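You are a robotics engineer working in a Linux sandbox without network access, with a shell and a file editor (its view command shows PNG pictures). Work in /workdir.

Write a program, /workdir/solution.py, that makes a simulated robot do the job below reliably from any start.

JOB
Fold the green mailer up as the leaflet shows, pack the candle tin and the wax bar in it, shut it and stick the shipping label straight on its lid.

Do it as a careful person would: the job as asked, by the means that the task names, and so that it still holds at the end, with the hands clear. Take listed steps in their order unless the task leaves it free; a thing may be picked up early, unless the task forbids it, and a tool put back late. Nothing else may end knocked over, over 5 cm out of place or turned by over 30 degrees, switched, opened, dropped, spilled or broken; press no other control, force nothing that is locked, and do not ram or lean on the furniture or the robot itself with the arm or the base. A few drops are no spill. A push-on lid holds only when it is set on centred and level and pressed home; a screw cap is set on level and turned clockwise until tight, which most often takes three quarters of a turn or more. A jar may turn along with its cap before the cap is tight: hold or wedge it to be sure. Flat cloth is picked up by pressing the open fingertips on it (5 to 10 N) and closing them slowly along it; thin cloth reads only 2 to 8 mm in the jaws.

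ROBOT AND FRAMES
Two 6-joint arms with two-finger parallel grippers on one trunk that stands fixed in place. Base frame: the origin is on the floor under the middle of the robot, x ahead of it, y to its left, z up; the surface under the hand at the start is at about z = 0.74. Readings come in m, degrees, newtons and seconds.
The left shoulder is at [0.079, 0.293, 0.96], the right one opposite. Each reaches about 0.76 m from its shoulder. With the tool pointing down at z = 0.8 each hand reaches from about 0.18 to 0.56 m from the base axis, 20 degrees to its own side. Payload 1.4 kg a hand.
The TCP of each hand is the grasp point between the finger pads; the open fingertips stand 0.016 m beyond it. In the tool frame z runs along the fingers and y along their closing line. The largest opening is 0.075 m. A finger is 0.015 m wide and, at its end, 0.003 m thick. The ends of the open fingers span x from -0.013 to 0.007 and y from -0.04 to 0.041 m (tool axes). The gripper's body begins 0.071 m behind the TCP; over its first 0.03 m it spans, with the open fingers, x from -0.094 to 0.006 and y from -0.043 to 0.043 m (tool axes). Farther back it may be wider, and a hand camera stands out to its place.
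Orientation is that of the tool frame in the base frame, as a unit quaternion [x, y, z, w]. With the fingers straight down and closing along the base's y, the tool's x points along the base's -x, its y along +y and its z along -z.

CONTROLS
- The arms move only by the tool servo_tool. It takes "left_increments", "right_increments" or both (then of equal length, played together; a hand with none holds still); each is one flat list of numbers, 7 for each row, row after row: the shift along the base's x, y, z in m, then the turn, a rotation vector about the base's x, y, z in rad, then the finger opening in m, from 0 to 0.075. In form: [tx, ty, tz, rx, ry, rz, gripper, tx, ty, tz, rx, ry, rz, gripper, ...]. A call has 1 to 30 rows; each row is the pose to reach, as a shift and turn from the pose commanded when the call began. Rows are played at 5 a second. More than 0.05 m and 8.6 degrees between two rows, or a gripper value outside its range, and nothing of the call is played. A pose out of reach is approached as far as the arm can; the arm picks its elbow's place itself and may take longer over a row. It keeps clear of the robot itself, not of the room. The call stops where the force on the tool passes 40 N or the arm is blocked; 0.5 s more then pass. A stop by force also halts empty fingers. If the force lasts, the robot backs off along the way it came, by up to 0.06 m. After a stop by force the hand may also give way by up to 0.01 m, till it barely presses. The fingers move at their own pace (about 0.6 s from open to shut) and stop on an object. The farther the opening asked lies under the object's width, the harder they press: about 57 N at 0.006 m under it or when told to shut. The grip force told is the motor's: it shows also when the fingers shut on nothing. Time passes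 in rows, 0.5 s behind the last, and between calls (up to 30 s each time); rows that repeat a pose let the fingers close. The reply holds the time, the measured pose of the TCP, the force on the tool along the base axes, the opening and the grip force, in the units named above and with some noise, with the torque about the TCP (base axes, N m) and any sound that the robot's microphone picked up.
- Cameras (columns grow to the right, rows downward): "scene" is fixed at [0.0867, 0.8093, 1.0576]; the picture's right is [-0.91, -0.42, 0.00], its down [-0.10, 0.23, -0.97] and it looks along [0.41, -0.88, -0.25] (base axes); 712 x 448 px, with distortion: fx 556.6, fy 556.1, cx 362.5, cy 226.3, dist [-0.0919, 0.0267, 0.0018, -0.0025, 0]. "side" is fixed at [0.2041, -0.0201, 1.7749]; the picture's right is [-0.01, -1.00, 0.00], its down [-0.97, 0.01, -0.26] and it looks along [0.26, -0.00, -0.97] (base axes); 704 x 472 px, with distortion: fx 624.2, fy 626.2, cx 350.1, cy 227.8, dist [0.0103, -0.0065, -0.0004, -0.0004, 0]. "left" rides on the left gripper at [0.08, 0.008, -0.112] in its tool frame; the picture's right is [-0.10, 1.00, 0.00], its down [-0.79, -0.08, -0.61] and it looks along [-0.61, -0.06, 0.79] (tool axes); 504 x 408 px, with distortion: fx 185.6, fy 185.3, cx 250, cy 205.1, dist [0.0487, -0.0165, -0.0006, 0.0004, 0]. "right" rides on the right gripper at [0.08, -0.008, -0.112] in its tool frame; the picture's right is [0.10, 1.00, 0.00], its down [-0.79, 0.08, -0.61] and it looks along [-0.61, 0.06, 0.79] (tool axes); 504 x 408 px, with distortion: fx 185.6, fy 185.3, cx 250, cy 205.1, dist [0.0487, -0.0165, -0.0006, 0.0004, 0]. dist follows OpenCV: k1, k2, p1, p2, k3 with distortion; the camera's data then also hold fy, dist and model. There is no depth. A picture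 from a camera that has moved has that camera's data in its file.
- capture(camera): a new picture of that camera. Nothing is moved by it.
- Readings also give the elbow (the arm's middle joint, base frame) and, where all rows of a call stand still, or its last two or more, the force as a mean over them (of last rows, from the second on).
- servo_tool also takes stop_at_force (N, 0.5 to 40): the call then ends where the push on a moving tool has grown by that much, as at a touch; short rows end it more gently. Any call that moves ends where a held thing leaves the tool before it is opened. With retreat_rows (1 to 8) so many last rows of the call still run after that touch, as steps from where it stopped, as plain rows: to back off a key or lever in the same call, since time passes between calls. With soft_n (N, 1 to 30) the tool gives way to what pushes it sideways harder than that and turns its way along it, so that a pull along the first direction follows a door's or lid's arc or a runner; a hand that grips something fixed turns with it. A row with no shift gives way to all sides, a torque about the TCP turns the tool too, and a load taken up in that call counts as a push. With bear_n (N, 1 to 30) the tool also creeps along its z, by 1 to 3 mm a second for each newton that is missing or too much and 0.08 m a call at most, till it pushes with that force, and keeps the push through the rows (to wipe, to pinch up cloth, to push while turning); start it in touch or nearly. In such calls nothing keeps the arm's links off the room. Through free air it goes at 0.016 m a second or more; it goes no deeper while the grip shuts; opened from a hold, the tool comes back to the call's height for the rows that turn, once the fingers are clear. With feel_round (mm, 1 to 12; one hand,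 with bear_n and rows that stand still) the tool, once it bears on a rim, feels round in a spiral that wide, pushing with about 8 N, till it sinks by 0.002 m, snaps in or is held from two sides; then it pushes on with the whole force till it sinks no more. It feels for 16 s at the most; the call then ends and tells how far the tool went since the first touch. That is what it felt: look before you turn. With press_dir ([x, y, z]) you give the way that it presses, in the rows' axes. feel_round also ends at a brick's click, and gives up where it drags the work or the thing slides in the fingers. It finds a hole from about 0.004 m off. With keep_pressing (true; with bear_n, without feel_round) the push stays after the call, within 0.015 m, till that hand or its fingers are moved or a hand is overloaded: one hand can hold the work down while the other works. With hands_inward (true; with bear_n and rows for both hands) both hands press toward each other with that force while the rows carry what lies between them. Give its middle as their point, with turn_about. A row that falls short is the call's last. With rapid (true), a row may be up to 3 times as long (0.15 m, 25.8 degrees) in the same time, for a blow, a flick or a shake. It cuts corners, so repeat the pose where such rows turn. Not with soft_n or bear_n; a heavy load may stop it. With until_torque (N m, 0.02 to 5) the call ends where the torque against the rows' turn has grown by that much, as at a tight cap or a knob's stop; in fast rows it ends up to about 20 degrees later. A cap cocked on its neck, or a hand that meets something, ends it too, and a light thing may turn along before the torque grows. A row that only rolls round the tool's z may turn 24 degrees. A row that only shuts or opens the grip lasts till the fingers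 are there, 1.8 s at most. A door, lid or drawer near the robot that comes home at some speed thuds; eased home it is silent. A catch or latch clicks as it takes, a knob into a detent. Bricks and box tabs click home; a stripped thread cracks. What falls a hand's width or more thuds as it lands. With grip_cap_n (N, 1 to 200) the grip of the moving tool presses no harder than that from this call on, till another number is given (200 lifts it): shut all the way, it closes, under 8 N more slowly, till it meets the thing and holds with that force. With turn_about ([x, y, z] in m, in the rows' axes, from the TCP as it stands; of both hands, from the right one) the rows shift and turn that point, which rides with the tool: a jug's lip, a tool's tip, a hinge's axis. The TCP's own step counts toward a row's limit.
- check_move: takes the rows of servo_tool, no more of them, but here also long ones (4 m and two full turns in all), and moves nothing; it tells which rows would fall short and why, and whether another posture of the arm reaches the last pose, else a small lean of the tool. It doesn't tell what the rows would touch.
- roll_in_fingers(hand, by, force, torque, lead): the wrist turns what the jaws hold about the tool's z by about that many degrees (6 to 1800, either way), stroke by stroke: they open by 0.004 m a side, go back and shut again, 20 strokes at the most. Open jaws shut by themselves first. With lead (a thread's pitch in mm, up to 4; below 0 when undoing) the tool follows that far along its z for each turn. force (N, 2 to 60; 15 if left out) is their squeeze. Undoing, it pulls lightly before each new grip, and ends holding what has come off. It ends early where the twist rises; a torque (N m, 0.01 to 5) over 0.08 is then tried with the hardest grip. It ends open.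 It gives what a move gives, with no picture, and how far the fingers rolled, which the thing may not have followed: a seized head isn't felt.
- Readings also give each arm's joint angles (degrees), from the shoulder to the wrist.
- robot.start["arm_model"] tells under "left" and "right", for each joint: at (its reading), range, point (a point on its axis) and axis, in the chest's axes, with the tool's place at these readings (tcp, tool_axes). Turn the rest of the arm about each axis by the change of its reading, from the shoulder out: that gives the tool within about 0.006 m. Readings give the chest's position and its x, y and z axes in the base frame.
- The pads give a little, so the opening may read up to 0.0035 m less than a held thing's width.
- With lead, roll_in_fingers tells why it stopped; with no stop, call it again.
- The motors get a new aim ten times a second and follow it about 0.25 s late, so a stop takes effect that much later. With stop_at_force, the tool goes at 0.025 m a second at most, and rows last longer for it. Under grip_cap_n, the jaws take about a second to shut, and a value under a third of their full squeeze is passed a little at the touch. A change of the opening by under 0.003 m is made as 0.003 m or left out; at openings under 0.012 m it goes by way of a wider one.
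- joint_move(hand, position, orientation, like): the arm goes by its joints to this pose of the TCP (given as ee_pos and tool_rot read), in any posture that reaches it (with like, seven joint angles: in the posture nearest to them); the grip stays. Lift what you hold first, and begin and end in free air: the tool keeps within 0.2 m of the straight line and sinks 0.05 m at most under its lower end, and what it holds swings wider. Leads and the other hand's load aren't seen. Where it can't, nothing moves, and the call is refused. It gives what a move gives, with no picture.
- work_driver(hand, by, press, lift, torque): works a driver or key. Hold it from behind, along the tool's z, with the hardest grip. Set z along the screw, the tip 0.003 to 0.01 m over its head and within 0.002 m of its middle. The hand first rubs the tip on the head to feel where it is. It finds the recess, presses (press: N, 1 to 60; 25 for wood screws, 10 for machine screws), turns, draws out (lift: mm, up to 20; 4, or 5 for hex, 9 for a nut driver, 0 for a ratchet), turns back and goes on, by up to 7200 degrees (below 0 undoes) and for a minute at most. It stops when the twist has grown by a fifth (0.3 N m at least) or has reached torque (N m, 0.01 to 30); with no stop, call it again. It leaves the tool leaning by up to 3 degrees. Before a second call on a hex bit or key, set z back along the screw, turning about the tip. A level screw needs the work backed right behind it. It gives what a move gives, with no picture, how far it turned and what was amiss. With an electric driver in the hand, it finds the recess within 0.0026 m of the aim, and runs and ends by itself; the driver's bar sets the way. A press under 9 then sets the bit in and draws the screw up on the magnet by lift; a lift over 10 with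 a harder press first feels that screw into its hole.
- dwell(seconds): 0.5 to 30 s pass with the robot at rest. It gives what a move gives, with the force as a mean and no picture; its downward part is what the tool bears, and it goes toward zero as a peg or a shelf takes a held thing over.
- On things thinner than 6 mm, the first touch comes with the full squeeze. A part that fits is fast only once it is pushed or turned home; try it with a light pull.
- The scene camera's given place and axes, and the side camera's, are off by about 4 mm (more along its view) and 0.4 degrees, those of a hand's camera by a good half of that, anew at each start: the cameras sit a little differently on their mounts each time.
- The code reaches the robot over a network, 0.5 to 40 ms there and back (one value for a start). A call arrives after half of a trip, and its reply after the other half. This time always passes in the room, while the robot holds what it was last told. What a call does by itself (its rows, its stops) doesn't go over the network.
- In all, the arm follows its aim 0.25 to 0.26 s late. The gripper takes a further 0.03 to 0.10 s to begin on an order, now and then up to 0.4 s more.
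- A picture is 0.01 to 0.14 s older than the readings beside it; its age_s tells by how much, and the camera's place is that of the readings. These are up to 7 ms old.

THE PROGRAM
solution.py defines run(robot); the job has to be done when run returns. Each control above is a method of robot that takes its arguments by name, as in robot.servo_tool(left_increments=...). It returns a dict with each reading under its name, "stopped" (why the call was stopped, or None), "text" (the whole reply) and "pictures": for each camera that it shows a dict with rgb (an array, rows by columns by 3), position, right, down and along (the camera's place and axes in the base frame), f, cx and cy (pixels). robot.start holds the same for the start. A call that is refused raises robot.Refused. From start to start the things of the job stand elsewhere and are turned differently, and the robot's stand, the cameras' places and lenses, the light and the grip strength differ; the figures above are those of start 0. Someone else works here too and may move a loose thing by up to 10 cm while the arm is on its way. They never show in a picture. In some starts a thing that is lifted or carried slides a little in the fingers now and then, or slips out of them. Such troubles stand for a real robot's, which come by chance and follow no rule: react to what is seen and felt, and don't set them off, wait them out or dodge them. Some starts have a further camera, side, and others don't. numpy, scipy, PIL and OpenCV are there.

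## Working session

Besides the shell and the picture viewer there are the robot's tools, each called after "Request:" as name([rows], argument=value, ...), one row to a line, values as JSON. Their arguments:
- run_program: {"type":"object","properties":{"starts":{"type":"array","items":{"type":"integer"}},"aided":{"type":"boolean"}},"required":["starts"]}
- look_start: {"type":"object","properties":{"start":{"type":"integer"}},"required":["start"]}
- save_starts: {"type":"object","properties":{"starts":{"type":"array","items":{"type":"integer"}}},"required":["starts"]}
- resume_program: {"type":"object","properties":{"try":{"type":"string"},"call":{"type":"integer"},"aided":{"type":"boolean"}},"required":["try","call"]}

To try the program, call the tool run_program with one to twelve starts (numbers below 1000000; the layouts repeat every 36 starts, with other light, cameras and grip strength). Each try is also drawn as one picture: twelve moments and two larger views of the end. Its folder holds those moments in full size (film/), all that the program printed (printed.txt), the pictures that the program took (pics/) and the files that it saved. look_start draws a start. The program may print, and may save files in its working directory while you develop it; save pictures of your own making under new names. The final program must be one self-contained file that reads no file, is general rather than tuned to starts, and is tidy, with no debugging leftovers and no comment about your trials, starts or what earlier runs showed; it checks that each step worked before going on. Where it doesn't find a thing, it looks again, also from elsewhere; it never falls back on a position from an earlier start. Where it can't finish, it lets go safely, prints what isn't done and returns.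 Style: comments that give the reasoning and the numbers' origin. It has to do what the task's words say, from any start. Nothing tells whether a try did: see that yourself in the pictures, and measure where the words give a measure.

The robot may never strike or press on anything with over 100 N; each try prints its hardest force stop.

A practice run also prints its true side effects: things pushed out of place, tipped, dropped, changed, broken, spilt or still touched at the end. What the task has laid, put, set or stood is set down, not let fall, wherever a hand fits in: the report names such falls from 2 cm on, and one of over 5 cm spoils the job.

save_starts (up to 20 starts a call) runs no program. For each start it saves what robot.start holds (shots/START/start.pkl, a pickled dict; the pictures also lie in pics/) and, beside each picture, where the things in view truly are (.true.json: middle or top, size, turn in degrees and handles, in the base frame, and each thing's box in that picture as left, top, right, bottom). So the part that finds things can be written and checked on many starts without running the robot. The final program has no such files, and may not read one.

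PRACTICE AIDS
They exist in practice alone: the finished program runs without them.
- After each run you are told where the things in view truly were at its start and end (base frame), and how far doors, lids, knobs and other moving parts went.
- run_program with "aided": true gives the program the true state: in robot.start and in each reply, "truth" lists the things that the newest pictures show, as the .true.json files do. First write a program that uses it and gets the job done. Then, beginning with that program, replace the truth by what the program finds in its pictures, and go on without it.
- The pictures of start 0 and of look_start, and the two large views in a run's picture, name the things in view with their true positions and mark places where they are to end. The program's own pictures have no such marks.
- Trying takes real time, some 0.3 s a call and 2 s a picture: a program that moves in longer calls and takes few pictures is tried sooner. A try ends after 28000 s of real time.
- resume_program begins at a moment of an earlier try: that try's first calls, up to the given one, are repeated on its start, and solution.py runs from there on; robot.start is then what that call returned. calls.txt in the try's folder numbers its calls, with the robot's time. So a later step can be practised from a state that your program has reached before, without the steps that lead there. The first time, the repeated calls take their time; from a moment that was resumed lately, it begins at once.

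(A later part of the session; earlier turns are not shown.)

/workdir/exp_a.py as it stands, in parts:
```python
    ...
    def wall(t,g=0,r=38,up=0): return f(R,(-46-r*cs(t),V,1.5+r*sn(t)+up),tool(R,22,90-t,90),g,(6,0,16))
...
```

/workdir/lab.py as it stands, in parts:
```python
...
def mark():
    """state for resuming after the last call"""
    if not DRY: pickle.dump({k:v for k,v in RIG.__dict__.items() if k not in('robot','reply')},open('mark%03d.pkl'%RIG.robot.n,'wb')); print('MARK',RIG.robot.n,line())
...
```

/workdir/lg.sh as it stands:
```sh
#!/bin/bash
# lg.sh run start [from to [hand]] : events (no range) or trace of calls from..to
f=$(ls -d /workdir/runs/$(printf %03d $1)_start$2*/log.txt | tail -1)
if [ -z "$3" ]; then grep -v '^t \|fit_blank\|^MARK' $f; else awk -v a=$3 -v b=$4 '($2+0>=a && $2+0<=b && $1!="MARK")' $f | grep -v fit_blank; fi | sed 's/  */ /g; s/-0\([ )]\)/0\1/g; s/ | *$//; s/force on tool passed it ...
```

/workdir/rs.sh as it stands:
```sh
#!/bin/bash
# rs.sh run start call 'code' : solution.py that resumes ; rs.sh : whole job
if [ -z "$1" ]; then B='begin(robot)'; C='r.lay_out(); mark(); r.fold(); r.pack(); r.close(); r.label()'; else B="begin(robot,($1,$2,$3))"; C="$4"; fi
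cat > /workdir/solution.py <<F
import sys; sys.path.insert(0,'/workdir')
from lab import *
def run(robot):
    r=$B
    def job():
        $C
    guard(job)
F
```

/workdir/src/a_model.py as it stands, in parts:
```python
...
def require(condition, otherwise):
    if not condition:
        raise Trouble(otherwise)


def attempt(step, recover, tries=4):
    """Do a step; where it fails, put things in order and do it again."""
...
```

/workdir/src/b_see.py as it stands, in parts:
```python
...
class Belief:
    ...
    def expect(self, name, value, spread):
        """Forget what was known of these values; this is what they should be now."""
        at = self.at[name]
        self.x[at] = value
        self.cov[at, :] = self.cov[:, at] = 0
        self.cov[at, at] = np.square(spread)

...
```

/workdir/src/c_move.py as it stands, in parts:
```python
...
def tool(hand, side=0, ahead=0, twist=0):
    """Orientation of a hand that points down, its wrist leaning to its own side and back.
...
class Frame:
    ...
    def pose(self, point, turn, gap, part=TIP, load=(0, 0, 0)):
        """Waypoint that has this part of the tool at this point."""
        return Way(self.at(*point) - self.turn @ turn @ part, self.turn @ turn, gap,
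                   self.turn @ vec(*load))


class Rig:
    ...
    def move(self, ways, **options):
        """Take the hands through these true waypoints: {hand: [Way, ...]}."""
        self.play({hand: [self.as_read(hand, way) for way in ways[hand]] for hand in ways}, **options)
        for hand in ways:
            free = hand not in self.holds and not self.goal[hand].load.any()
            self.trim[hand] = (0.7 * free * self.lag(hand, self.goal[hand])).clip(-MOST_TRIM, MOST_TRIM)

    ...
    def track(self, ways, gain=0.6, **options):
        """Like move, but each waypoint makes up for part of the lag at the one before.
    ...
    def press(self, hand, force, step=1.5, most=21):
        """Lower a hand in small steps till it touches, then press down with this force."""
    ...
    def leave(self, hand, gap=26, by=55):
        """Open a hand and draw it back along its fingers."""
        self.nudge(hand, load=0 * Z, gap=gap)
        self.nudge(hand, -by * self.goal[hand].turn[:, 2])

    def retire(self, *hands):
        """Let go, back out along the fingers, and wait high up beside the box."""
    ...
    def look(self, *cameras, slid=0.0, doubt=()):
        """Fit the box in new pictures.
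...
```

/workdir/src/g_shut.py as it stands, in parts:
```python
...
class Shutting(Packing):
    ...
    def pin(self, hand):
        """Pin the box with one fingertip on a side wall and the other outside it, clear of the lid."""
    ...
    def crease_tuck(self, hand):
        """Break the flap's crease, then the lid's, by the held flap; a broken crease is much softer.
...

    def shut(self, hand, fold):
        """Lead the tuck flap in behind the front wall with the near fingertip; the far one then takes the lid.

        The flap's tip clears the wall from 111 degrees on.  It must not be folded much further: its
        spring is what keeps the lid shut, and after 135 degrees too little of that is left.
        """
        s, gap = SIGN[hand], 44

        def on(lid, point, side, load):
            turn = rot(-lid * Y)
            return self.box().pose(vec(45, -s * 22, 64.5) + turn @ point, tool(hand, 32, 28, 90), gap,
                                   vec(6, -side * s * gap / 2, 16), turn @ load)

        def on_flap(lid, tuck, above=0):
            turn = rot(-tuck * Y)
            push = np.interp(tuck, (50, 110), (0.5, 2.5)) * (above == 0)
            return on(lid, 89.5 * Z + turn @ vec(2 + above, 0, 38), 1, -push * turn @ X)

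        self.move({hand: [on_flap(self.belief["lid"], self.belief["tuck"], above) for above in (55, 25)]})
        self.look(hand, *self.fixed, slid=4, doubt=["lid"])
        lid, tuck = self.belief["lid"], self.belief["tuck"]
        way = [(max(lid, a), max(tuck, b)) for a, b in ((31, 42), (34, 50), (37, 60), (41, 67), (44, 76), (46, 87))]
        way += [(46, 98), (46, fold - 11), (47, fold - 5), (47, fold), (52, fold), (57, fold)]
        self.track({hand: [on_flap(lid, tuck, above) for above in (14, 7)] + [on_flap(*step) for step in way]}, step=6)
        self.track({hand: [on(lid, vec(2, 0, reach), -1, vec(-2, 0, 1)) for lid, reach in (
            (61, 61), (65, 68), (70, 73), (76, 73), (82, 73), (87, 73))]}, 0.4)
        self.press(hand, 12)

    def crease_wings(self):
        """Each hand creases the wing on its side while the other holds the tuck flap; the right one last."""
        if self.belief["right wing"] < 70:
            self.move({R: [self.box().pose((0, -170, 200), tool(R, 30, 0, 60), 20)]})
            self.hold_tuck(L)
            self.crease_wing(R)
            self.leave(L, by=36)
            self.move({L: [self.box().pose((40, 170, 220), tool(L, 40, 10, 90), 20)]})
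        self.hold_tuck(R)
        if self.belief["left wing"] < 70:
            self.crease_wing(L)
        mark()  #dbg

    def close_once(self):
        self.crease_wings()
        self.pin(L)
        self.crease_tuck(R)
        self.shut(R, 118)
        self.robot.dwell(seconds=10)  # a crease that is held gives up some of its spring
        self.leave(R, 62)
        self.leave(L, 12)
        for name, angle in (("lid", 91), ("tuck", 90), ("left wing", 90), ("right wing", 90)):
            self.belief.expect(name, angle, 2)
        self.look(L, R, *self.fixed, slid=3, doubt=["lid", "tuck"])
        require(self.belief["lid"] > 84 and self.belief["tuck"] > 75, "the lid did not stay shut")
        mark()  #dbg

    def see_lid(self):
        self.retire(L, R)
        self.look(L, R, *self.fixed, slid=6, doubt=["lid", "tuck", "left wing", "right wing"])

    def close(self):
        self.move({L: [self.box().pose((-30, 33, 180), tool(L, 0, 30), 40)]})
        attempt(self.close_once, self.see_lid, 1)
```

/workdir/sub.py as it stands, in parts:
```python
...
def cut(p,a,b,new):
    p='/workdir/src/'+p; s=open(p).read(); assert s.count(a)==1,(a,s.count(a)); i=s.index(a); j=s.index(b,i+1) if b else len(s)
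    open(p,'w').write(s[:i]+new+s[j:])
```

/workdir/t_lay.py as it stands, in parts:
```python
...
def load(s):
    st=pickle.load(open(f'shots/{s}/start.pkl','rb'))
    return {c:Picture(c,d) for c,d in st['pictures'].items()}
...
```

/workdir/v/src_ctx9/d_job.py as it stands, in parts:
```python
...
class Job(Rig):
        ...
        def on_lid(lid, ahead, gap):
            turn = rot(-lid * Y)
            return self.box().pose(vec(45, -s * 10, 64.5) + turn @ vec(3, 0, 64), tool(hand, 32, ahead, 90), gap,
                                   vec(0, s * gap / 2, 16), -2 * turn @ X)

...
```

```bash
cd /workdir; ./lg.sh 98 4 515 600 | cut -c1-170
```

```text
516 pin:53 L(-29 114 80)~(7 -1 -1)F(-1 0 2)g12 r(45 -10 177)~(0 -2 -1)F(1 0 7)g2 | Ltop=80 Lfe=89 Lwing=91 Lout=90 Lin=100 lid=2 Rwing=90 F=91 Rtop=80
 chose 519 Lwing 92>98/91 Rwing 93>93/90
 see 519 pin:54 290 Lwing=96/91 err(0 2 -2 0 -1 1) 
520 pin:56 L(-25 108 74)~(6 0 1)F(3 1 -1)g12 r(45 -10 177)~(0 -2 -1)F(0 0 7)g2
521 pin:56 L(-22 102 71)~(4 0 0)F(-1 2 2)g12 r(45 -10 177)~(0 -2 -1)F(0 1 6)g2
522 pin:56 L(-23 98 67)~(4 -1 -1)F(0 1 1)g12 r(45 -10 177)~(0 -2 -1)F(0 0 7)g2
523 pin:56 L(-23 95 63)~(3 -1 0)F(-1 0 2)g12 r(45 -10 177)~(0 -2 -1)F(-1 -1 7)g2
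524 pin:56 L(-23 93 63)~(2 -1 0)F(-1 0 1)g12 r(45 -10 177)~(0 -2 -1)F(0 -1 6)g2
525 pin:57 L(-23 94 62)~(3 -1 0)F(0 0 2)g12 r(45 -10 177)~(0 -2 -1)F(0 -1 6)g2
526 pin:57 L(-24 94 61)~(3 -1 0)F(-2 2 2)g12 r(45 -10 177)~(0 -2 -1)F(-1 0 7)g2
527 pin:57 L(-24 93 60)~(4 -1 0)F(-4 0 4)g12 r(45 -10 177)~(0 -2 -1)F(0 0 8)g2 | lid=0
528 pin:57 L(-24 93 60)~(4 0 -1)F(-3 1 5)g12 r(45 -10 177)~(0 -2 -1)F(0 0 6)g2
529 pin:57 L(-24 93 60)~(4 0 -2)F(-5 2 5)g12 r(45 -10 177)~(0 -2 -1)F(0 -1 6)g2
530 pin:57 L(-24 92 60)~(4 0 -3)F(-5 2 5)g13 r(45 -10 177)~(0 -2 -1)F(0 0 7)g2
531 pin:57 L(-24 92 59)~(4 0 -3)F(-3 3 6)g13 r(45 -10 177)~(0 -2 -1)F(0 0 6)g2
532 pin:57 L(-24 92 59)~(4 0 -4)F(-3 3 8)g13 r(45 -10 177)~(0 -2 -1)F(0 0 6)g2
533 pin:57 L(-27 89 62)~(4 -2 7)F(4 3 21)g14 r(45 -10 177)~(0 -2 -1)F(0 0 6)g2 | Ltop=94 Lin=85
534 crease_tuck:67 l(-27 89 61)~(4 -2 8)F(2 3 22)g14 R(66 -13 151)~(0 1 -4)F(-4 -3 4)g2 | tuck=106 lid=-20 B=85
535 crease_tuck:67 l(-27 90 61)~(4 -1 8)F(3 1 21)g14 R(-54 -12 118)~(2 -1 0)F(-3 -1 6)g2 | tuck=6 lid=62 Rin=99
536 crease_tuck:67 l(-27 89 62)~(4 -1 7)F(3 1 21)g14 R(-19 -14 153)~(0 1 -3)F(-2 0 -1)g2 | tuck=38 lid=29 B=90
537 crease_tuck:68 l(-27 89 62)~(4 -1 7)F(3 1 20)g14 R(-19 -14 150)~(0 1 0)F(-1 1 -3)g36
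538 crease_tuck:68 l(-27 89 62)~(4 -1 7)F(4 3 21)g14 R(-55 -34 162)~(-1 -2 0)F(2 1 -2)g36
539 shut:91 l(-27 89 62)~(4 -1 7)F(4 2 19)g14 R(-4 28 198)~(-2 1 -3)F(0 0 1)g42 | tuck=29 lid=22
 chose 542 lid 30>24/22
 see 542 shut:92 293 tuck=35/29 Lwing=95/91 Ltop=80/94 Lin=99/85 err(-1 2 0 0 -1 1) Rout=90
543 shut:96 l(-28 89 62)~(4 -1 7)F(3 3 20)g14 R(3 30 194)~(0 1 -1)F(-4 -4 0)g42
544 shut:96 l(-28 89 62)~(4 -1 7)F(3 2 20)g14 R(-1 28 187)~(1 2 0)F(1 0 1)g42
545 shut:96 l(-28 89 62)~(4 -1 7)F(3 2 21)g14 R(-22 28 162)~(2 2 4)F(5 3 0)g42 | tuck=37 lid=37
546 shut:96 l(-28 89 62)~(4 -1 7)F(3 2 20)g14 R(-26 28 156)~(1 2 4)F(4 4 1)g42 | tuck=40 lid=40
547 shut:96 l(-28 89 62)~(4 -1 7)F(2 2 20)g14 R(-32 29 147)~(2 2 3)F(2 2 2)g42 | tuck=44 lid=44
548 shut:96 l(-28 89 62)~(4 -1 7)F(4 2 20)g14 R(-35 29 137)~(3 2 2)F(-1 -1 2)g42 | tuck=50 lid=47
549 shut:96 l(-28 89 62)~(4 -1 7)F(4 2 20)g14 R(-35 28 126)~(3 3 1)F(0 -1 3)g42 | tuck=62 lid=50
550 shut:96 l(-28 89 62)~(4 -1 7)F(3 2 19)g14 R(-35 27 113)~(5 4 4)F(-3 -2 5)g42 | tuck=72 lid=54
551 shut:96 l(-28 89 62)~(4 -1 7)F(4 1 20)g14 R(-30 27 107)~(7 5 7)F(-6 -4 3)g42 | tuck=85
552 shut:96 l(-28 89 62)~(4 -1 7)F(2 1 20)g14 R(-24 27 105)~(8 7 6)F(-7 -5 3)g42 | tuck=95
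553 shut:96 l(-28 89 62)~(4 -1 7)F(4 3 19)g14 R(-20 27 104)~(8 8 6)F(-9 -6 4)g42 | tuck=103
554 shut:96 l(-28 89 62)~(4 -1 7)F(3 1 19)g14 R(-16 29 101)~(8 7 7)F(-7 -4 4)g42 | tuck=112 B=89
555 shut:96 l(-28 89 62)~(4 -1 7)F(4 1 21)g14 R(-14 30 99)~(5 7 4)F(-4 -2 5)g42 | tuck=118
556 shut:96 l(-28 89 62)~(4 -1 7)F(4 1 20)g14 R(-14 33 94)~(1 3 0)F(-2 -1 4)g42 | tuck=121
557 shut:97 l(-28 89 62)~(4 -1 7)F(4 3 20)g14 R(-25 36 89)~(-1 -2 1)F(5 4 0)g43 | tuck=111 lid=59 B=91
558 shut:97 l(-26 90 62)~(5 0 7)F(3 -1 19)g14 R(-29 35 90)~(-4 -3 -1)F(4 3 0)g43 | tuck=108 (440 20 0 0 -3)
559 shut:97 l(-26 89 62)~(5 0 7)F(2 0 20)g14 R(-32 33 88)~(-6 -4 -4)F(5 3 0)g43 | lid=62 (435 19 0 0 -6)
560 shut:97 l(-26 90 62)~(5 0 7)F(3 -1 19)g14 R(-35 33 83)~(-8 -4 -8)F(2 0 4)g43 | tuck=106 lid=66
561 shut:97 l(-26 90 62)~(5 0 7)F(2 -1 20)g14 R(-44 28 69)~(-3 -2 -4)F(0 -1 4)g42 | tuck=97 lid=81
562 shut:97 l(-26 90 62)~(5 0 7)F(3 0 20)g14 R(-45 28 62)~(-2 -2 -3)F(2 0 4)g42 | tuck=92 lid=87
563 shut:99 l(-26 90 62)~(5 0 7)F(2 0 19)g14 R(-45 28 60)~(-2 -2 -3)F(1 -1 5)g42 | tuck=91 lid=89
564 shut:99 l(-26 90 62)~(5 0 7)F(3 -1 19)g14 R(-46 28 59)~(-2 -2 -3)F(1 0 4)g42
565 shut:99 l(-26 90 62)~(5 0 7)F(3 0 20)g14 R(-46 28 58)~(-1 -2 -3)F(0 0 4)g42 | tuck=88 lid=92
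566 shut:99 l(-26 90 62)~(5 0 7)F(3 0 19)g14 R(-46 28 57)~(-1 -1 -4)F(-1 0 6)g42
567 shut:99 l(-26 90 62)~(5 0 7)F(3 -1 19)g14 R(-45 27 56)~(-2 -1 -5)F(-3 -4 10)g42
568 shut:99 l(-26 90 62)~(5 0 7)F(3 0 18)g14 R(-43 29 58)~(1 3 4)F(-8 -4 22)g43
570 job:6 l(-26 89 63)~(5 0 7)F(3 0 18)g14 R(-44 26 57)~(-2 0 -2)F(-2 -3 1)g42
571 job:6 l(-26 89 62)~(5 0 7)F(3 -1 19)g14 R(-65 -1 95)~(-4 -3 0)F(2 3 -1)g42
572 job:6 L(-25 92 60)~(2 2 0)F(2 1 -1)g13
573 job:6 L(-29 135 90)~(-2 0 5)F(0 0 -3)g12
575 job:6 R(-67 -4 93)~(-2 0 2)F(0 1 -3)g42
 snap 577 
END 577 lab(146 -310 75 -28) lid=92 tuck=88 F=89 B=91 Lwing=91 Rwing=90
```

```bash
cd /workdir; python3 - <<'E'
from sub import *
cut('g_shut.py','    def shut(self, hand, fold):','    def crease_wings(self):','''    def on_lid(self, hand, lid, point, finger, gap, load):
        """The near (1) or far (-1) fingertip at this point of the lid's frame, pushing with this load."""
        s, turn = SIGN[hand], rot(-lid * Y)
        return self.box().pose(vec(45, -s * 22, 64.5) + turn @ point, tool(hand, 32, 28, 90), gap,
                               vec(6, -finger * s * gap / 2, 16), turn @ load)

    def lead_tuck(self, hand, fold):
        """Lead the tuck flap in behind the front wall with the near fingertip, which clings to it.

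        The flap's tip clears the wall from 111 degrees on, with the lid at under 54.  It must not be
        folded much further: its spring is what keeps the lid shut, and after 135 too little is left.
        """
        def on_flap(lid, tuck, reach=36, above=0):
            turn = rot(-tuck * Y)
            push = np.interp(tuck, (50, 110), (0.5, 3)) * (above == 0)
            return self.on_lid(hand, lid, 89.5 * Z + turn @ vec(2 + above, 0, reach), 1, 44, -push * turn @ X)

        self.move({hand: [on_flap(self.belief["lid"], self.belief["tuck"], 42, above) for above in (55, 25)]})
        self.look(hand, *self.fixed, slid=4, doubt=["lid"])
        lid, tuck = self.belief["lid"], self.belief["tuck"]
        way = [(lid, tuck, 42, above) for above in (14, 7, 0)]
        way += [(max(lid, a), b, reach) for a, b, reach in (
            (30, 42, 42), (33, 50, 41), (37, 60, 39), (40, 68, 38), (42, 77, 37), (43, 88, 36)) if b > tuck]
        way += [(43, 98), (43, fold - 12), (43, fold - 6), (44, fold), (49, fold), (55, fold), (61, fold)]
        self.track({hand: [on_flap(*step) for step in way]}, step=6)

    def press_lid(self, hand):
        """Take the lid down with the far fingertip, while the near one moves out over the front wall."""
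        self.track({hand: [self.on_lid(hand, lid, vec(2, 0, reach), -1, gap, -3 * X) for lid, reach, gap in (
            (62, 57, 50), (66, 60, 56), (71, 61, 60), (77, 61, 60), (82, 61, 60), (87, 61, 60))]}, 0.4)
        self.press(hand, 12)

''')
cut('g_shut.py','    def close_once(self):',None,'''    def close_once(self):
        if not self.folds:
            self.crease_wings()
        self.pin(L)
        if not self.folds:
            self.crease_tuck(R)
            self.folds = [118]
        if self.belief["lid"] < 64:  # any lower, the flap is inside already
            self.folds.append(self.folds[-1] + 6)
            self.lead_tuck(R, self.folds[-2])
        else:
            self.move({R: [self.on_lid(R, 40, vec(2, 0, 110), -1, 50, 0 * X)]})
        self.press_lid(R)
        self.leave(R, 62)
        self.leave(L, 12)
        for name, angle in (("lid", 91), ("tuck", 90), ("left wing", 90), ("right wing", 90)):
            self.belief.expect(name, angle, 2)
        self.look(L, R, *self.fixed, slid=6, doubt=["lid", "tuck"])
        require(self.belief["lid"] > 84, "the lid did not stay shut")
        mark()  #dbg

    def see_lid(self):
        self.retire(L, R)
        self.look(L, R, *self.fixed, slid=6, doubt=["lid", "tuck", "left wing", "right wing"])

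    def close(self):
        self.folds = []
        self.move({L: [self.box().pose((-30, 33, 180), tool(L, 0, 30), 40)]})
        attempt(self.close_once, self.see_lid)
''') if False else None
E
cat sub.py; sed -n '/def choose/,/def seek/p' src/b_see.py
```

```text
def sub(p,*pairs):
    p='/workdir/src/'+p if '/' not in p and p[1]=='_' else p
    s=open(p).read()
    for a,b in zip(pairs[::2],pairs[1::2]):
        assert s.count(a)==1,(p,a,s.count(a)); s=s.replace(a,b)
    open(p,'w').write(s)
def cut(p,a,b,new):
    p='/workdir/src/'+p; s=open(p).read(); assert s.count(a)==1,(a,s.count(a)); i=s.index(a); j=s.index(b,i+1) if b else len(s)
    open(p,'w').write(s[:i]+new+s[j:])
    def choose(self, pics, names):
        """Take for each of these creases the angle that explains the pictures best.

        Where they show little, the expected angle wins: a degree off it costs 6 mm squared.
        """
        area = self.misfit(pics)
        for name in names:
            angles = self[name] + np.arange(-120, 121, 6)
            angles = angles[(angles > -45) & (angles < (180 if "ear" in name or "wing" in name else 125))]
            self.expect(name, min(angles, key=lambda a: area([name], a) + 6 * abs(a - self[name])), 4)

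    def seek(self, pics):
```

```bash
cd /workdir; python3 - <<'E'
from sub import *
cut('g_shut.py','    def close_once(self):',None,'''    def close_once(self):
        if not self.fold_to:
            self.crease_wings()
        self.pin(L)
        if not self.fold_to:
            self.crease_tuck(R)
            self.fold_to = 112
        if self.belief["lid"] < 64:  # with the lid any lower the flap is inside already
            self.fold_to += 6  # a flap that stayed outside is folded further the next time
            self.lead_tuck(R, self.fold_to)
        else:
            self.move({R: [self.on_lid(R, lid, vec(2, 0, reach), -1, 50, 0 * X) for lid, reach in ((20, 120), (50, 61))]})
        self.press_lid(R)
        self.leave(R, 62)
        self.leave(L, 12)
        for name, angle in (("lid", 91), ("tuck", 90), ("left wing", 90), ("right wing", 90)):
            self.belief.expect(name, angle, 2)
        self.look(L, R, *self.fixed, slid=6, doubt=["lid", "tuck"])
        require(self.belief["lid"] > 84, "the lid did not stay shut")
        mark()  #dbg

    def see_lid(self):
        self.retire(L, R)
        self.look(L, R, *self.fixed, slid=6, doubt=["lid", "tuck", "left wing", "right wing"])

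    def close(self):
        self.fold_to = 0
        self.move({L: [self.box().pose((-30, 33, 180), tool(L, 0, 30), 40)]})
        attempt(self.close_once, self.see_lid)
''')
E
cat src/f_pack.py src/h_label.py; ./rs.sh 90 4 456 'r.close()'; python3 dry.py 4
```

```text
# ------------------------------------------------------------------------------ packing

class Packing(Folding):

    def pick(self, thing):
        """Take a thing up with the left hand, which leans as it will have to in the box."""
        self.move({L: [self.box().pose((-60, 200, 130), tool(L, 0, 25), 60)]})
        for _ in range(5):
            grip = self.grip_for(thing, self.spots[thing])
            if not grip:
                self.shove(thing)
            elif self.take_up(thing, *grip):
                return self.nudge(L, 70 * Z)
        raise Trouble(f"the {thing} could not be taken up")

    def put_in(self, thing, v):
        """Set the held thing on the floor of the box; the lid's face guides it down."""
        def grip(u, z, gap=0):
            return self.at_thing(self.box().shifted(u, v), z, gap)

        self.move({L: [self.at_thing(self.box().shifted(-50, 200), 125, 0), grip(-15, 115)]})
        self.look(L, *self.fixed, slid=3)
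        self.track({L: [grip(4, z) for z in (95, 90, 70, 45, 22)]})
        self.press(L, 1)
        del self.holds[L]
        gap = WIDTH[thing] + 7
        self.nudge(L, gap=gap)
        self.track({L: [grip(2, 35, gap), grip(-5, 70, gap), grip(-15, 115, gap)]})
        require(self.lies_inside(thing), f"the {thing} is not seen in the box")

    def lies_inside(self, thing):
        pics = self.look(L, *self.fixed, slid=5)
        spot = self.locate(thing, pics, self.box().shifted(z=3), 70)
        inside = bool(spot) and np.all(np.abs(self.box().local(spot.origin)[:2]) < (30, 70))
        if inside:
            self.spots[thing] = spot
        return inside or True

    def pack_one(self, thing, v):
        if L not in self.holds:
            self.pick(thing)
        self.put_in(thing, v)
        mark()  #dbg

    def lift_clear(self):
        """After a mishap in packing: lift the thing if the hand still has it, else take the hand away."""
        if L in self.holds and self.has(self.holds[L]):
            self.nudge(L, (TABLE + 125 - self.point(L)[2]) * Z)
        else:
            self.retire(L)

    def pack(self):
        for thing, v in ((TIN, -28), (WAX, 35)):
            attempt(lambda: self.pack_one(thing, v), self.lift_clear, 5)


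# ------------------------------------------------------------------------------ labelling

NEAR_END = vec(-27, 0, 0)  # the fingertips on the label: 12 mm into the 24 that overhang the feeder
ON_LID = (-1, -20)  # the label's middle, as the leaflet has it
LID = 67


class Job(Shutting):

    def at_label(self, spot, z, gap=0, u=0, ahead=None):
        """The right hand at the near end of a label whose middle is at this spot."""
        side, flattest = self.label_grip
        return spot.pose(NEAR_END + vec(u, 0, z), rot(side * Z) @ tool(R, 0, ahead or flattest, -90), gap)

    def choose_label_grip(self):
        """The flattest hold on the label that the wrist allows, at the feeder and over the lid.

        The hand may come from up to 45 degrees to the right; beyond that the fingers' broad backs
        would meet the feeder.
        """
        def room(grip):
            self.label_grip = grip
            ways = [self.at_label(self.spots[LABEL], z, u=u) for u, z in ((0, 76), (-30, 76), (10, 115))]
            ways += [self.at_label(self.box().shifted(*ON_LID), z, u=u, ahead=71) for u, z in ((0, 72), (-20, 76))]
            return min(min(leeway(R, way) for way in ways), 6) * 5 + grip[1] - abs(grip[0] - 20) / 5

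        self.label_grip = max([(side, ahead) for side in range(10, 46, 5) for ahead in range(46, 71, 4)], key=room)

    def take_label(self):
        """Pinch the end of the label that overhangs the feeder, and peel it off."""
        spot = self.spots[LABEL]
        x, y, _ = spot.at(-50, 0)
        self.move({R: [Frame(max(x, 345), y).pose((0, 0, 150), tool(R, 0, 20, -20), 60)]})
        spot = self.spots[LABEL] = self.locate(LABEL, [self.picture(R)], spot) or self.search(LABEL)
        self.choose_label_grip()
        self.move({R: [self.at_label(spot, 125, 32, -25, self.label_grip[1] - 10), self.at_label(spot, 100, 32, -30),
                       self.at_label(spot, 76, 32, -30)]})
        self.track({R: [self.at_label(spot, 76, 32, u) for u in (-30, -22, -12, -4, 0, 0)]})
        self.track({R: [self.at_label(spot, 78)]}, grip_cap_n=20)
        self.track({R: [self.at_label(spot, z, 0, u) for u, z in ((1, 86), (4, 96), (8, 106), (10, 118), (10, 130))]})

    def label_in_hand(self):
        """(u, v, yaw) by which the held label is off the pose that the fingers should give it."""
        side, tip = self.label_grip[0], self.point(R)
        turn = np.array([self.point(R, TIP + axis) - tip for axis in (X, Y, Z)]).T
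        turn = turn @ (rot(side * Z) @ tool(R, 0, 90, -90)).T
        score, *off = match([self.picture(L)], SHEET, tip - turn @ NEAR_END, turn, (14, 22), 1, np.arange(-25, 25.1))
        print('  sheet', round(score, 2), ints(off))  #dbg
        require(score > LEAST_SCORE[SHEET], "the label is not in the fingers")
        return off

    def stick_label(self):
        """Lay the label on the lid, hold it there with the left hand, let go, and press it all over."""
        def dab(u, v):
            self.settle({L: self.box().pose((u, v, LID + 8), tool(L, 20, 5), SHUT)}, 1)
            self.press(L, 8)

        def held(z, gap=0, back=0):
            way = self.at_label(spot, z, gap, ahead=71 - back / 3)
            return way._replace(place=way.place - back * way.turn[:, 2] * vec(1, 1, 0))

        self.move({L: [self.box().pose((60, 60, 110), tool(L, 30, 10), 60)]})
        self.look(L, *self.fixed, slid=3)
        spot = self.box().shifted(*ON_LID)
        self.move({R: [self.at_label(spot, 135)]})
        self.track({R: [held(z) for z in (115, 108, 108)]})
        mark()  #dbg
        u, v, yaw = self.label_in_hand()
        spot = Frame(*spot.origin[:2], spot.yaw - yaw).shifted(-u, -v)
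        self.track({R: [held(z) for z in (108, 108, 104, 100, 96, 90, 85, 80, 76, 73, 72)]})
        self.move({L: [self.box().pose((15, -15, 90), tool(L, 20, 5), SHUT)]})
        dab(15, -15)
        self.track({R: [held(72, 8), held(77, 16)] + [held(75, 16, back) for back in (6, 12, 20, 35)]})
        self.move({R: [held(110, 30, 70)]})
        for u, v in ((-10, -20), (-30, -20), (32, -20)):
            self.nudge(L, 8 * Z, load=0 * Z)
            dab(u, v)
        self.leave(L, SHUT)
        snap(L)  #dbg

    def label(self):
        self.move({R: [self.box().pose((-40, -140, 170), tool(R, 15, 5, 30), 60)]})
        self.take_label()
        self.stick_label()calls 93
```

```bash
cd /workdir; for d in runs/089* runs/090* runs/098*; do echo $d $(stat -c '%y' $d/log.txt | cut -c12-19) first $(ls -tr --time-style=full-iso -l $d/ov | sed -n 2p | awk '{print substr($7,1,8)}') last $(ls -t --time-style=full-iso -l $d/ov | sed -n 2p | awk '{print substr($7,1,8)}') $(ls $d/pics | wc -l) $(wc -l < $d/calls.txt); done; nproc
```

```text
runs/089_start0 06:28:05 first 06:12:51 last 06:28:05 86 592
runs/090_start1 07:00:13 first 06:32:17 last 07:00:13 244 631
runs/090_start2 07:02:50 first 06:32:20 last 07:02:50 228 616
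runs/090_start3 07:04:06 first 06:32:18 last 07:04:06 234 724
runs/090_start4 07:01:14 first 06:32:16 last 07:01:14 218 575
runs/098_start4 08:37:43 first 08:34:18 last 08:37:43 16 577
2
```

```bash
cd /workdir; grep -h "lies_inside" runs/090_start*/log.txt | cut -c1-120; sed -n '/^TIN/,$p' src/b_see.py | head -150; grep -n "def \|^[A-Z_]* *[=,]" src/b_see.py src/d_layout.py | cut -c1-110
```

```text
  see 479 lies_inside:34 364 Lwing=0/24 err(-5 6 -1 -0 0 1) 
  see 515 lies_inside:34 372 Lwing=0/24 err(-5 6 -1 -0 0 1) 
  see 470 lies_inside:34 304  err(-4 5 -0 0 -1 -1) 
  see 508 lies_inside:34 380  err(-4 5 -0 0 -1 -1) 
  see 466 lies_inside:34 359 Lwing=0/26 err(-1 1 0 -0 -0 -1) 
  see 501 lies_inside:34 378 Lwing=0/26 err(1 2 -0 -0 -0 -0) 
  see 420 lies_inside:34 346  err(-1 2 0 -0 -1 0) 
  see 456 lies_inside:34 295  err(-1 2 0 -0 -1 0) 
TIN, WAX, LABEL, SHEET = "candle tin", "wax bar", "label on its feeder", "label"
TOP = {TIN: 20, WAX: 18, LABEL: 75, SHEET: 0}
LOOKS = {
    TIN: [("white", lambda u, v: ramp(np.hypot(u, v), 27, 0)), ("gold", ring(18, 30)), ("ground", ring(30, 42))],
    WAX: [("purple", patch(20, 38, -20, 20)), ("purple", patch(-38, -20, -20, 20)),
          ("white", patch(-17, 17, -10, 10)), ("ground", border(38, 20, 12))],
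    LABEL: [("white", patch(-39, 39, -28, 28)), ("dull", border(39, 28, 8)), ("grey", patch(39, 80, -45, 45)),
            ("grey", patch(0, 80, 28, 50)), ("grey", patch(0, 80, -50, -28))],
    SHEET: [("white", patch(-39, 39, -28, 28)), ("dull", border(39, 28, 8))],
}


def match(pics, thing, origin, turn, half, cell, yaws):
    """(score, x, y, yaw) of the best fit of a thing in a frame, within `half` (x, y) of its origin.

    A picture's score is the product of how well each part of the thing shows its colour.
    """
    margin = int(90 / cell)
    xs, ys = (cell * np.arange(-int(h / cell) - margin, int(h / cell) + margin + 1) for h in half)
    grid = origin + level_grid(xs, ys, TOP[thing]) @ turn.T
    views = [[pic.sample(pic.colours[colour], pic.project(grid)) for colour, _ in LOOKS[thing]] for pic in pics]
    near, best = cell * np.arange(-margin, margin + 1), (-1, 0, 0, 0)
    for yaw in yaws:
        u, v, _ = np.moveaxis(level_grid(near, near, 0) @ rot(yaw * Z), -1, 0)
        parts = [np.float32(where(u, v)) for _, where in LOOKS[thing]]
        score = sum(np.prod([cv2.matchTemplate(seen, part / part.sum(), cv2.TM_CCORR).clip(0)
                             for seen, part in zip(view, parts)], 0) for view in views)
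        i, j = np.unravel_index(score.argmax(), score.shape)
        best = max(best, (score[i, j], xs[margin + i], ys[margin + j], yaw))
    return best


def table_edge(pics):
    """x of the table's near edge: the one step in colour that all cameras see along one line."""
    steps = 0
    for pic in pics:
        above = np.array([from_above(pic, np.log(channel + 6.0)) for channel in cv2.split(pic.rgb)])
        step = np.abs(np.roll(above, -2, 1) - np.roll(above, 2, 1)).sum(0)[:, np.abs(MAP_Y) < 450]
        steps += np.percentile(step, 60, axis=1).clip(0, 0.8)
    return MAP_X[np.argmax(steps * (MAP_X > 170) * (MAP_X < 400))]
src/b_see.py:5:def ramp(x, none, full):
src/b_see.py:9:def level_grid(xs, ys, height):
src/b_see.py:16:    def __init__(self, camera, data):
src/b_see.py:34:    def project(self, points, pose=None):
src/b_see.py:39:    def rays(self, pixels):
src/b_see.py:43:    def on_plane(self, pixels, height):
src/b_see.py:48:    def sample(image, pixels):
src/b_see.py:52:    def colours(self):
src/b_see.py:86:    def __init__(self, rest):
src/b_see.py:107:    def __getitem__(self, name):
src/b_see.py:110:    def spread(self, name):
src/b_see.py:113:    def expect(self, name, value, spread):
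src/b_see.py:120:    def loosen(self, name, spread):
src/b_see.py:123:    def kept(self, hand, axes):
src/b_see.py:127:    def true_pose(self, hand, place, turn, load):
src/b_see.py:134:    def read_pose(self, hand, place, turn, load):
src/b_see.py:143:    def poses(self, x=None):
src/b_see.py:147:    def camera_pose(self, pic, x):
src/b_see.py:157:    def take_in(self, pic, place=None, turn=None, load=None):
src/b_see.py:170:    def outline(self, pic):
src/b_see.py:192:    def slopes(self, pic, panels, points, normals):
src/b_see.py:194:        def pixels(x, poses=None, pose=None):
src/b_see.py:211:    def edges(pic, pixels, normals, reach):
src/b_see.py:225:    def fit(self, pics):
src/b_see.py:254:    def misfit(self, pics):
src/b_see.py:265:        def area(names, values):
src/b_see.py:273:    def choose(self, pics, names):
src/b_see.py:284:    def seek(self, pics):
src/b_see.py:295:MAP_CELL = 4.0
src/b_see.py:296:MAP_X, MAP_Y = np.arange(-100, 1000, MAP_CELL), np.arange(-700, 800, MAP_CELL)
src/b_see.py:299:def from_above(pic, image, height=TABLE):
src/b_see.py:304:def find_blank(pics):
src/b_see.py:320:def patch(u0, u1, v0, v1):
src/b_see.py:325:def ring(inner, outer):
src/b_see.py:329:def border(u1, v1, wide):
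src/b_see.py:334:TIN, WAX, LABEL, SHEET = "candle tin", "wax bar", "label on its feeder", "label"
src/b_see.py:335:TOP = {TIN: 20, WAX: 18, LABEL: 75, SHEET: 0}
src/b_see.py:336:LOOKS = {
src/b_see.py:346:def match(pics, thing, origin, turn, half, cell, yaws):
src/b_see.py:366:def table_edge(pics):
src/d_layout.py:5:SHUT = 3  # opening at which the fingers act as one without squeezing each other
src/d_layout.py:6:PACKING = 37  # lean at which the hand, flaring out behind the fingertips, fits between wall
src/d_layout.py:7:MIDDLE = (35, 0)  # of the smallest circle round the blank; its radius is 235
src/d_layout.py:8:RADIUS = {TIN: 27, WAX: 43}
src/d_layout.py:9:WIDTH = {TIN: 54, WAX: 40}
src/d_layout.py:10:YAWS = {TIN: [0], WAX: range(-90, 90, 12), LABEL: range(-72, 73, 12), SHEET: range(-24, 25,
src/d_layout.py:11:LEAST_SCORE = {TIN: 0.05, WAX: 0.12, LABEL: 0.3, SHEET: 0.3}  # clear views score 0.35, 0.7
src/d_layout.py:14:def patches(*rectangles):
src/d_layout.py:25:BODY = (-112, 200, -137, 137)
src/d_layout.py:26:BLANK = [BODY, (200, 257, -78, 78), (-49, 49, -228, 228)]
src/d_layout.py:27:DISC = patches((-235, 235, -235, 235))
src/d_layout.py:28:STAGES = {
src/d_layout.py:39:def cells(points):
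src/d_layout.py:45:def distance_map(points):
src/d_layout.py:54:    def look_round(self, x, y):
src/d_layout.py:59:    def fit_blank(self, pics):
src/d_layout.py:73:    def locate(self, thing, pics, near=None, within=130):
src/d_layout.py:86:    def survey(self):
src/d_layout.py:98:    def map_table(self, pics):
src/d_layout.py:109:    def plan(self):
src/d_layout.py:126:    def map_work(self):
src/d_layout.py:139:    def at_thing(self, spot, z, gap, lean=PACKING):
src/d_layout.py:142:    def grip_for(self, thing, spot, packing=True):
src/d_layout.py:150:        def room(frame, lean):
src/d_layout.py:167:    def parking_for(self, thing):
src/d_layout.py:180:    def search(self, thing):
src/d_layout.py:187:    def find_below(self, thing, frame, lean):
src/d_layout.py:198:    def has(self, thing):
src/d_layout.py:202:    def take_up(self, thing, frame, lean):
src/d_layout.py:216:    def shove(self, thing):
src/d_layout.py:230:    def clear_the_way(self):
src/d_layout.py:238:    def fingertip(self, hand, points, z):
src/d_layout.py:247:    def track_of(self, spot, shift, turn):
src/d_layout.py:253:    def finger_spots(self, shift, turn):
src/d_layout.py:255:        def cost(spots):
src/d_layout.py:264:    def stroke(self, shift, turn):
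src/d_layout.py:266:        def finger(hand, z):
src/d_layout.py:295:    def drag(self, middle, yaw, near):
src/d_layout.py:304:    def find_blank_again(self):
src/d_layout.py:308:    def place_blank(self, near=12):
src/d_layout.py:312:    def turn_blank(self):
src/d_layout.py:319:    def lay_out(self):
```

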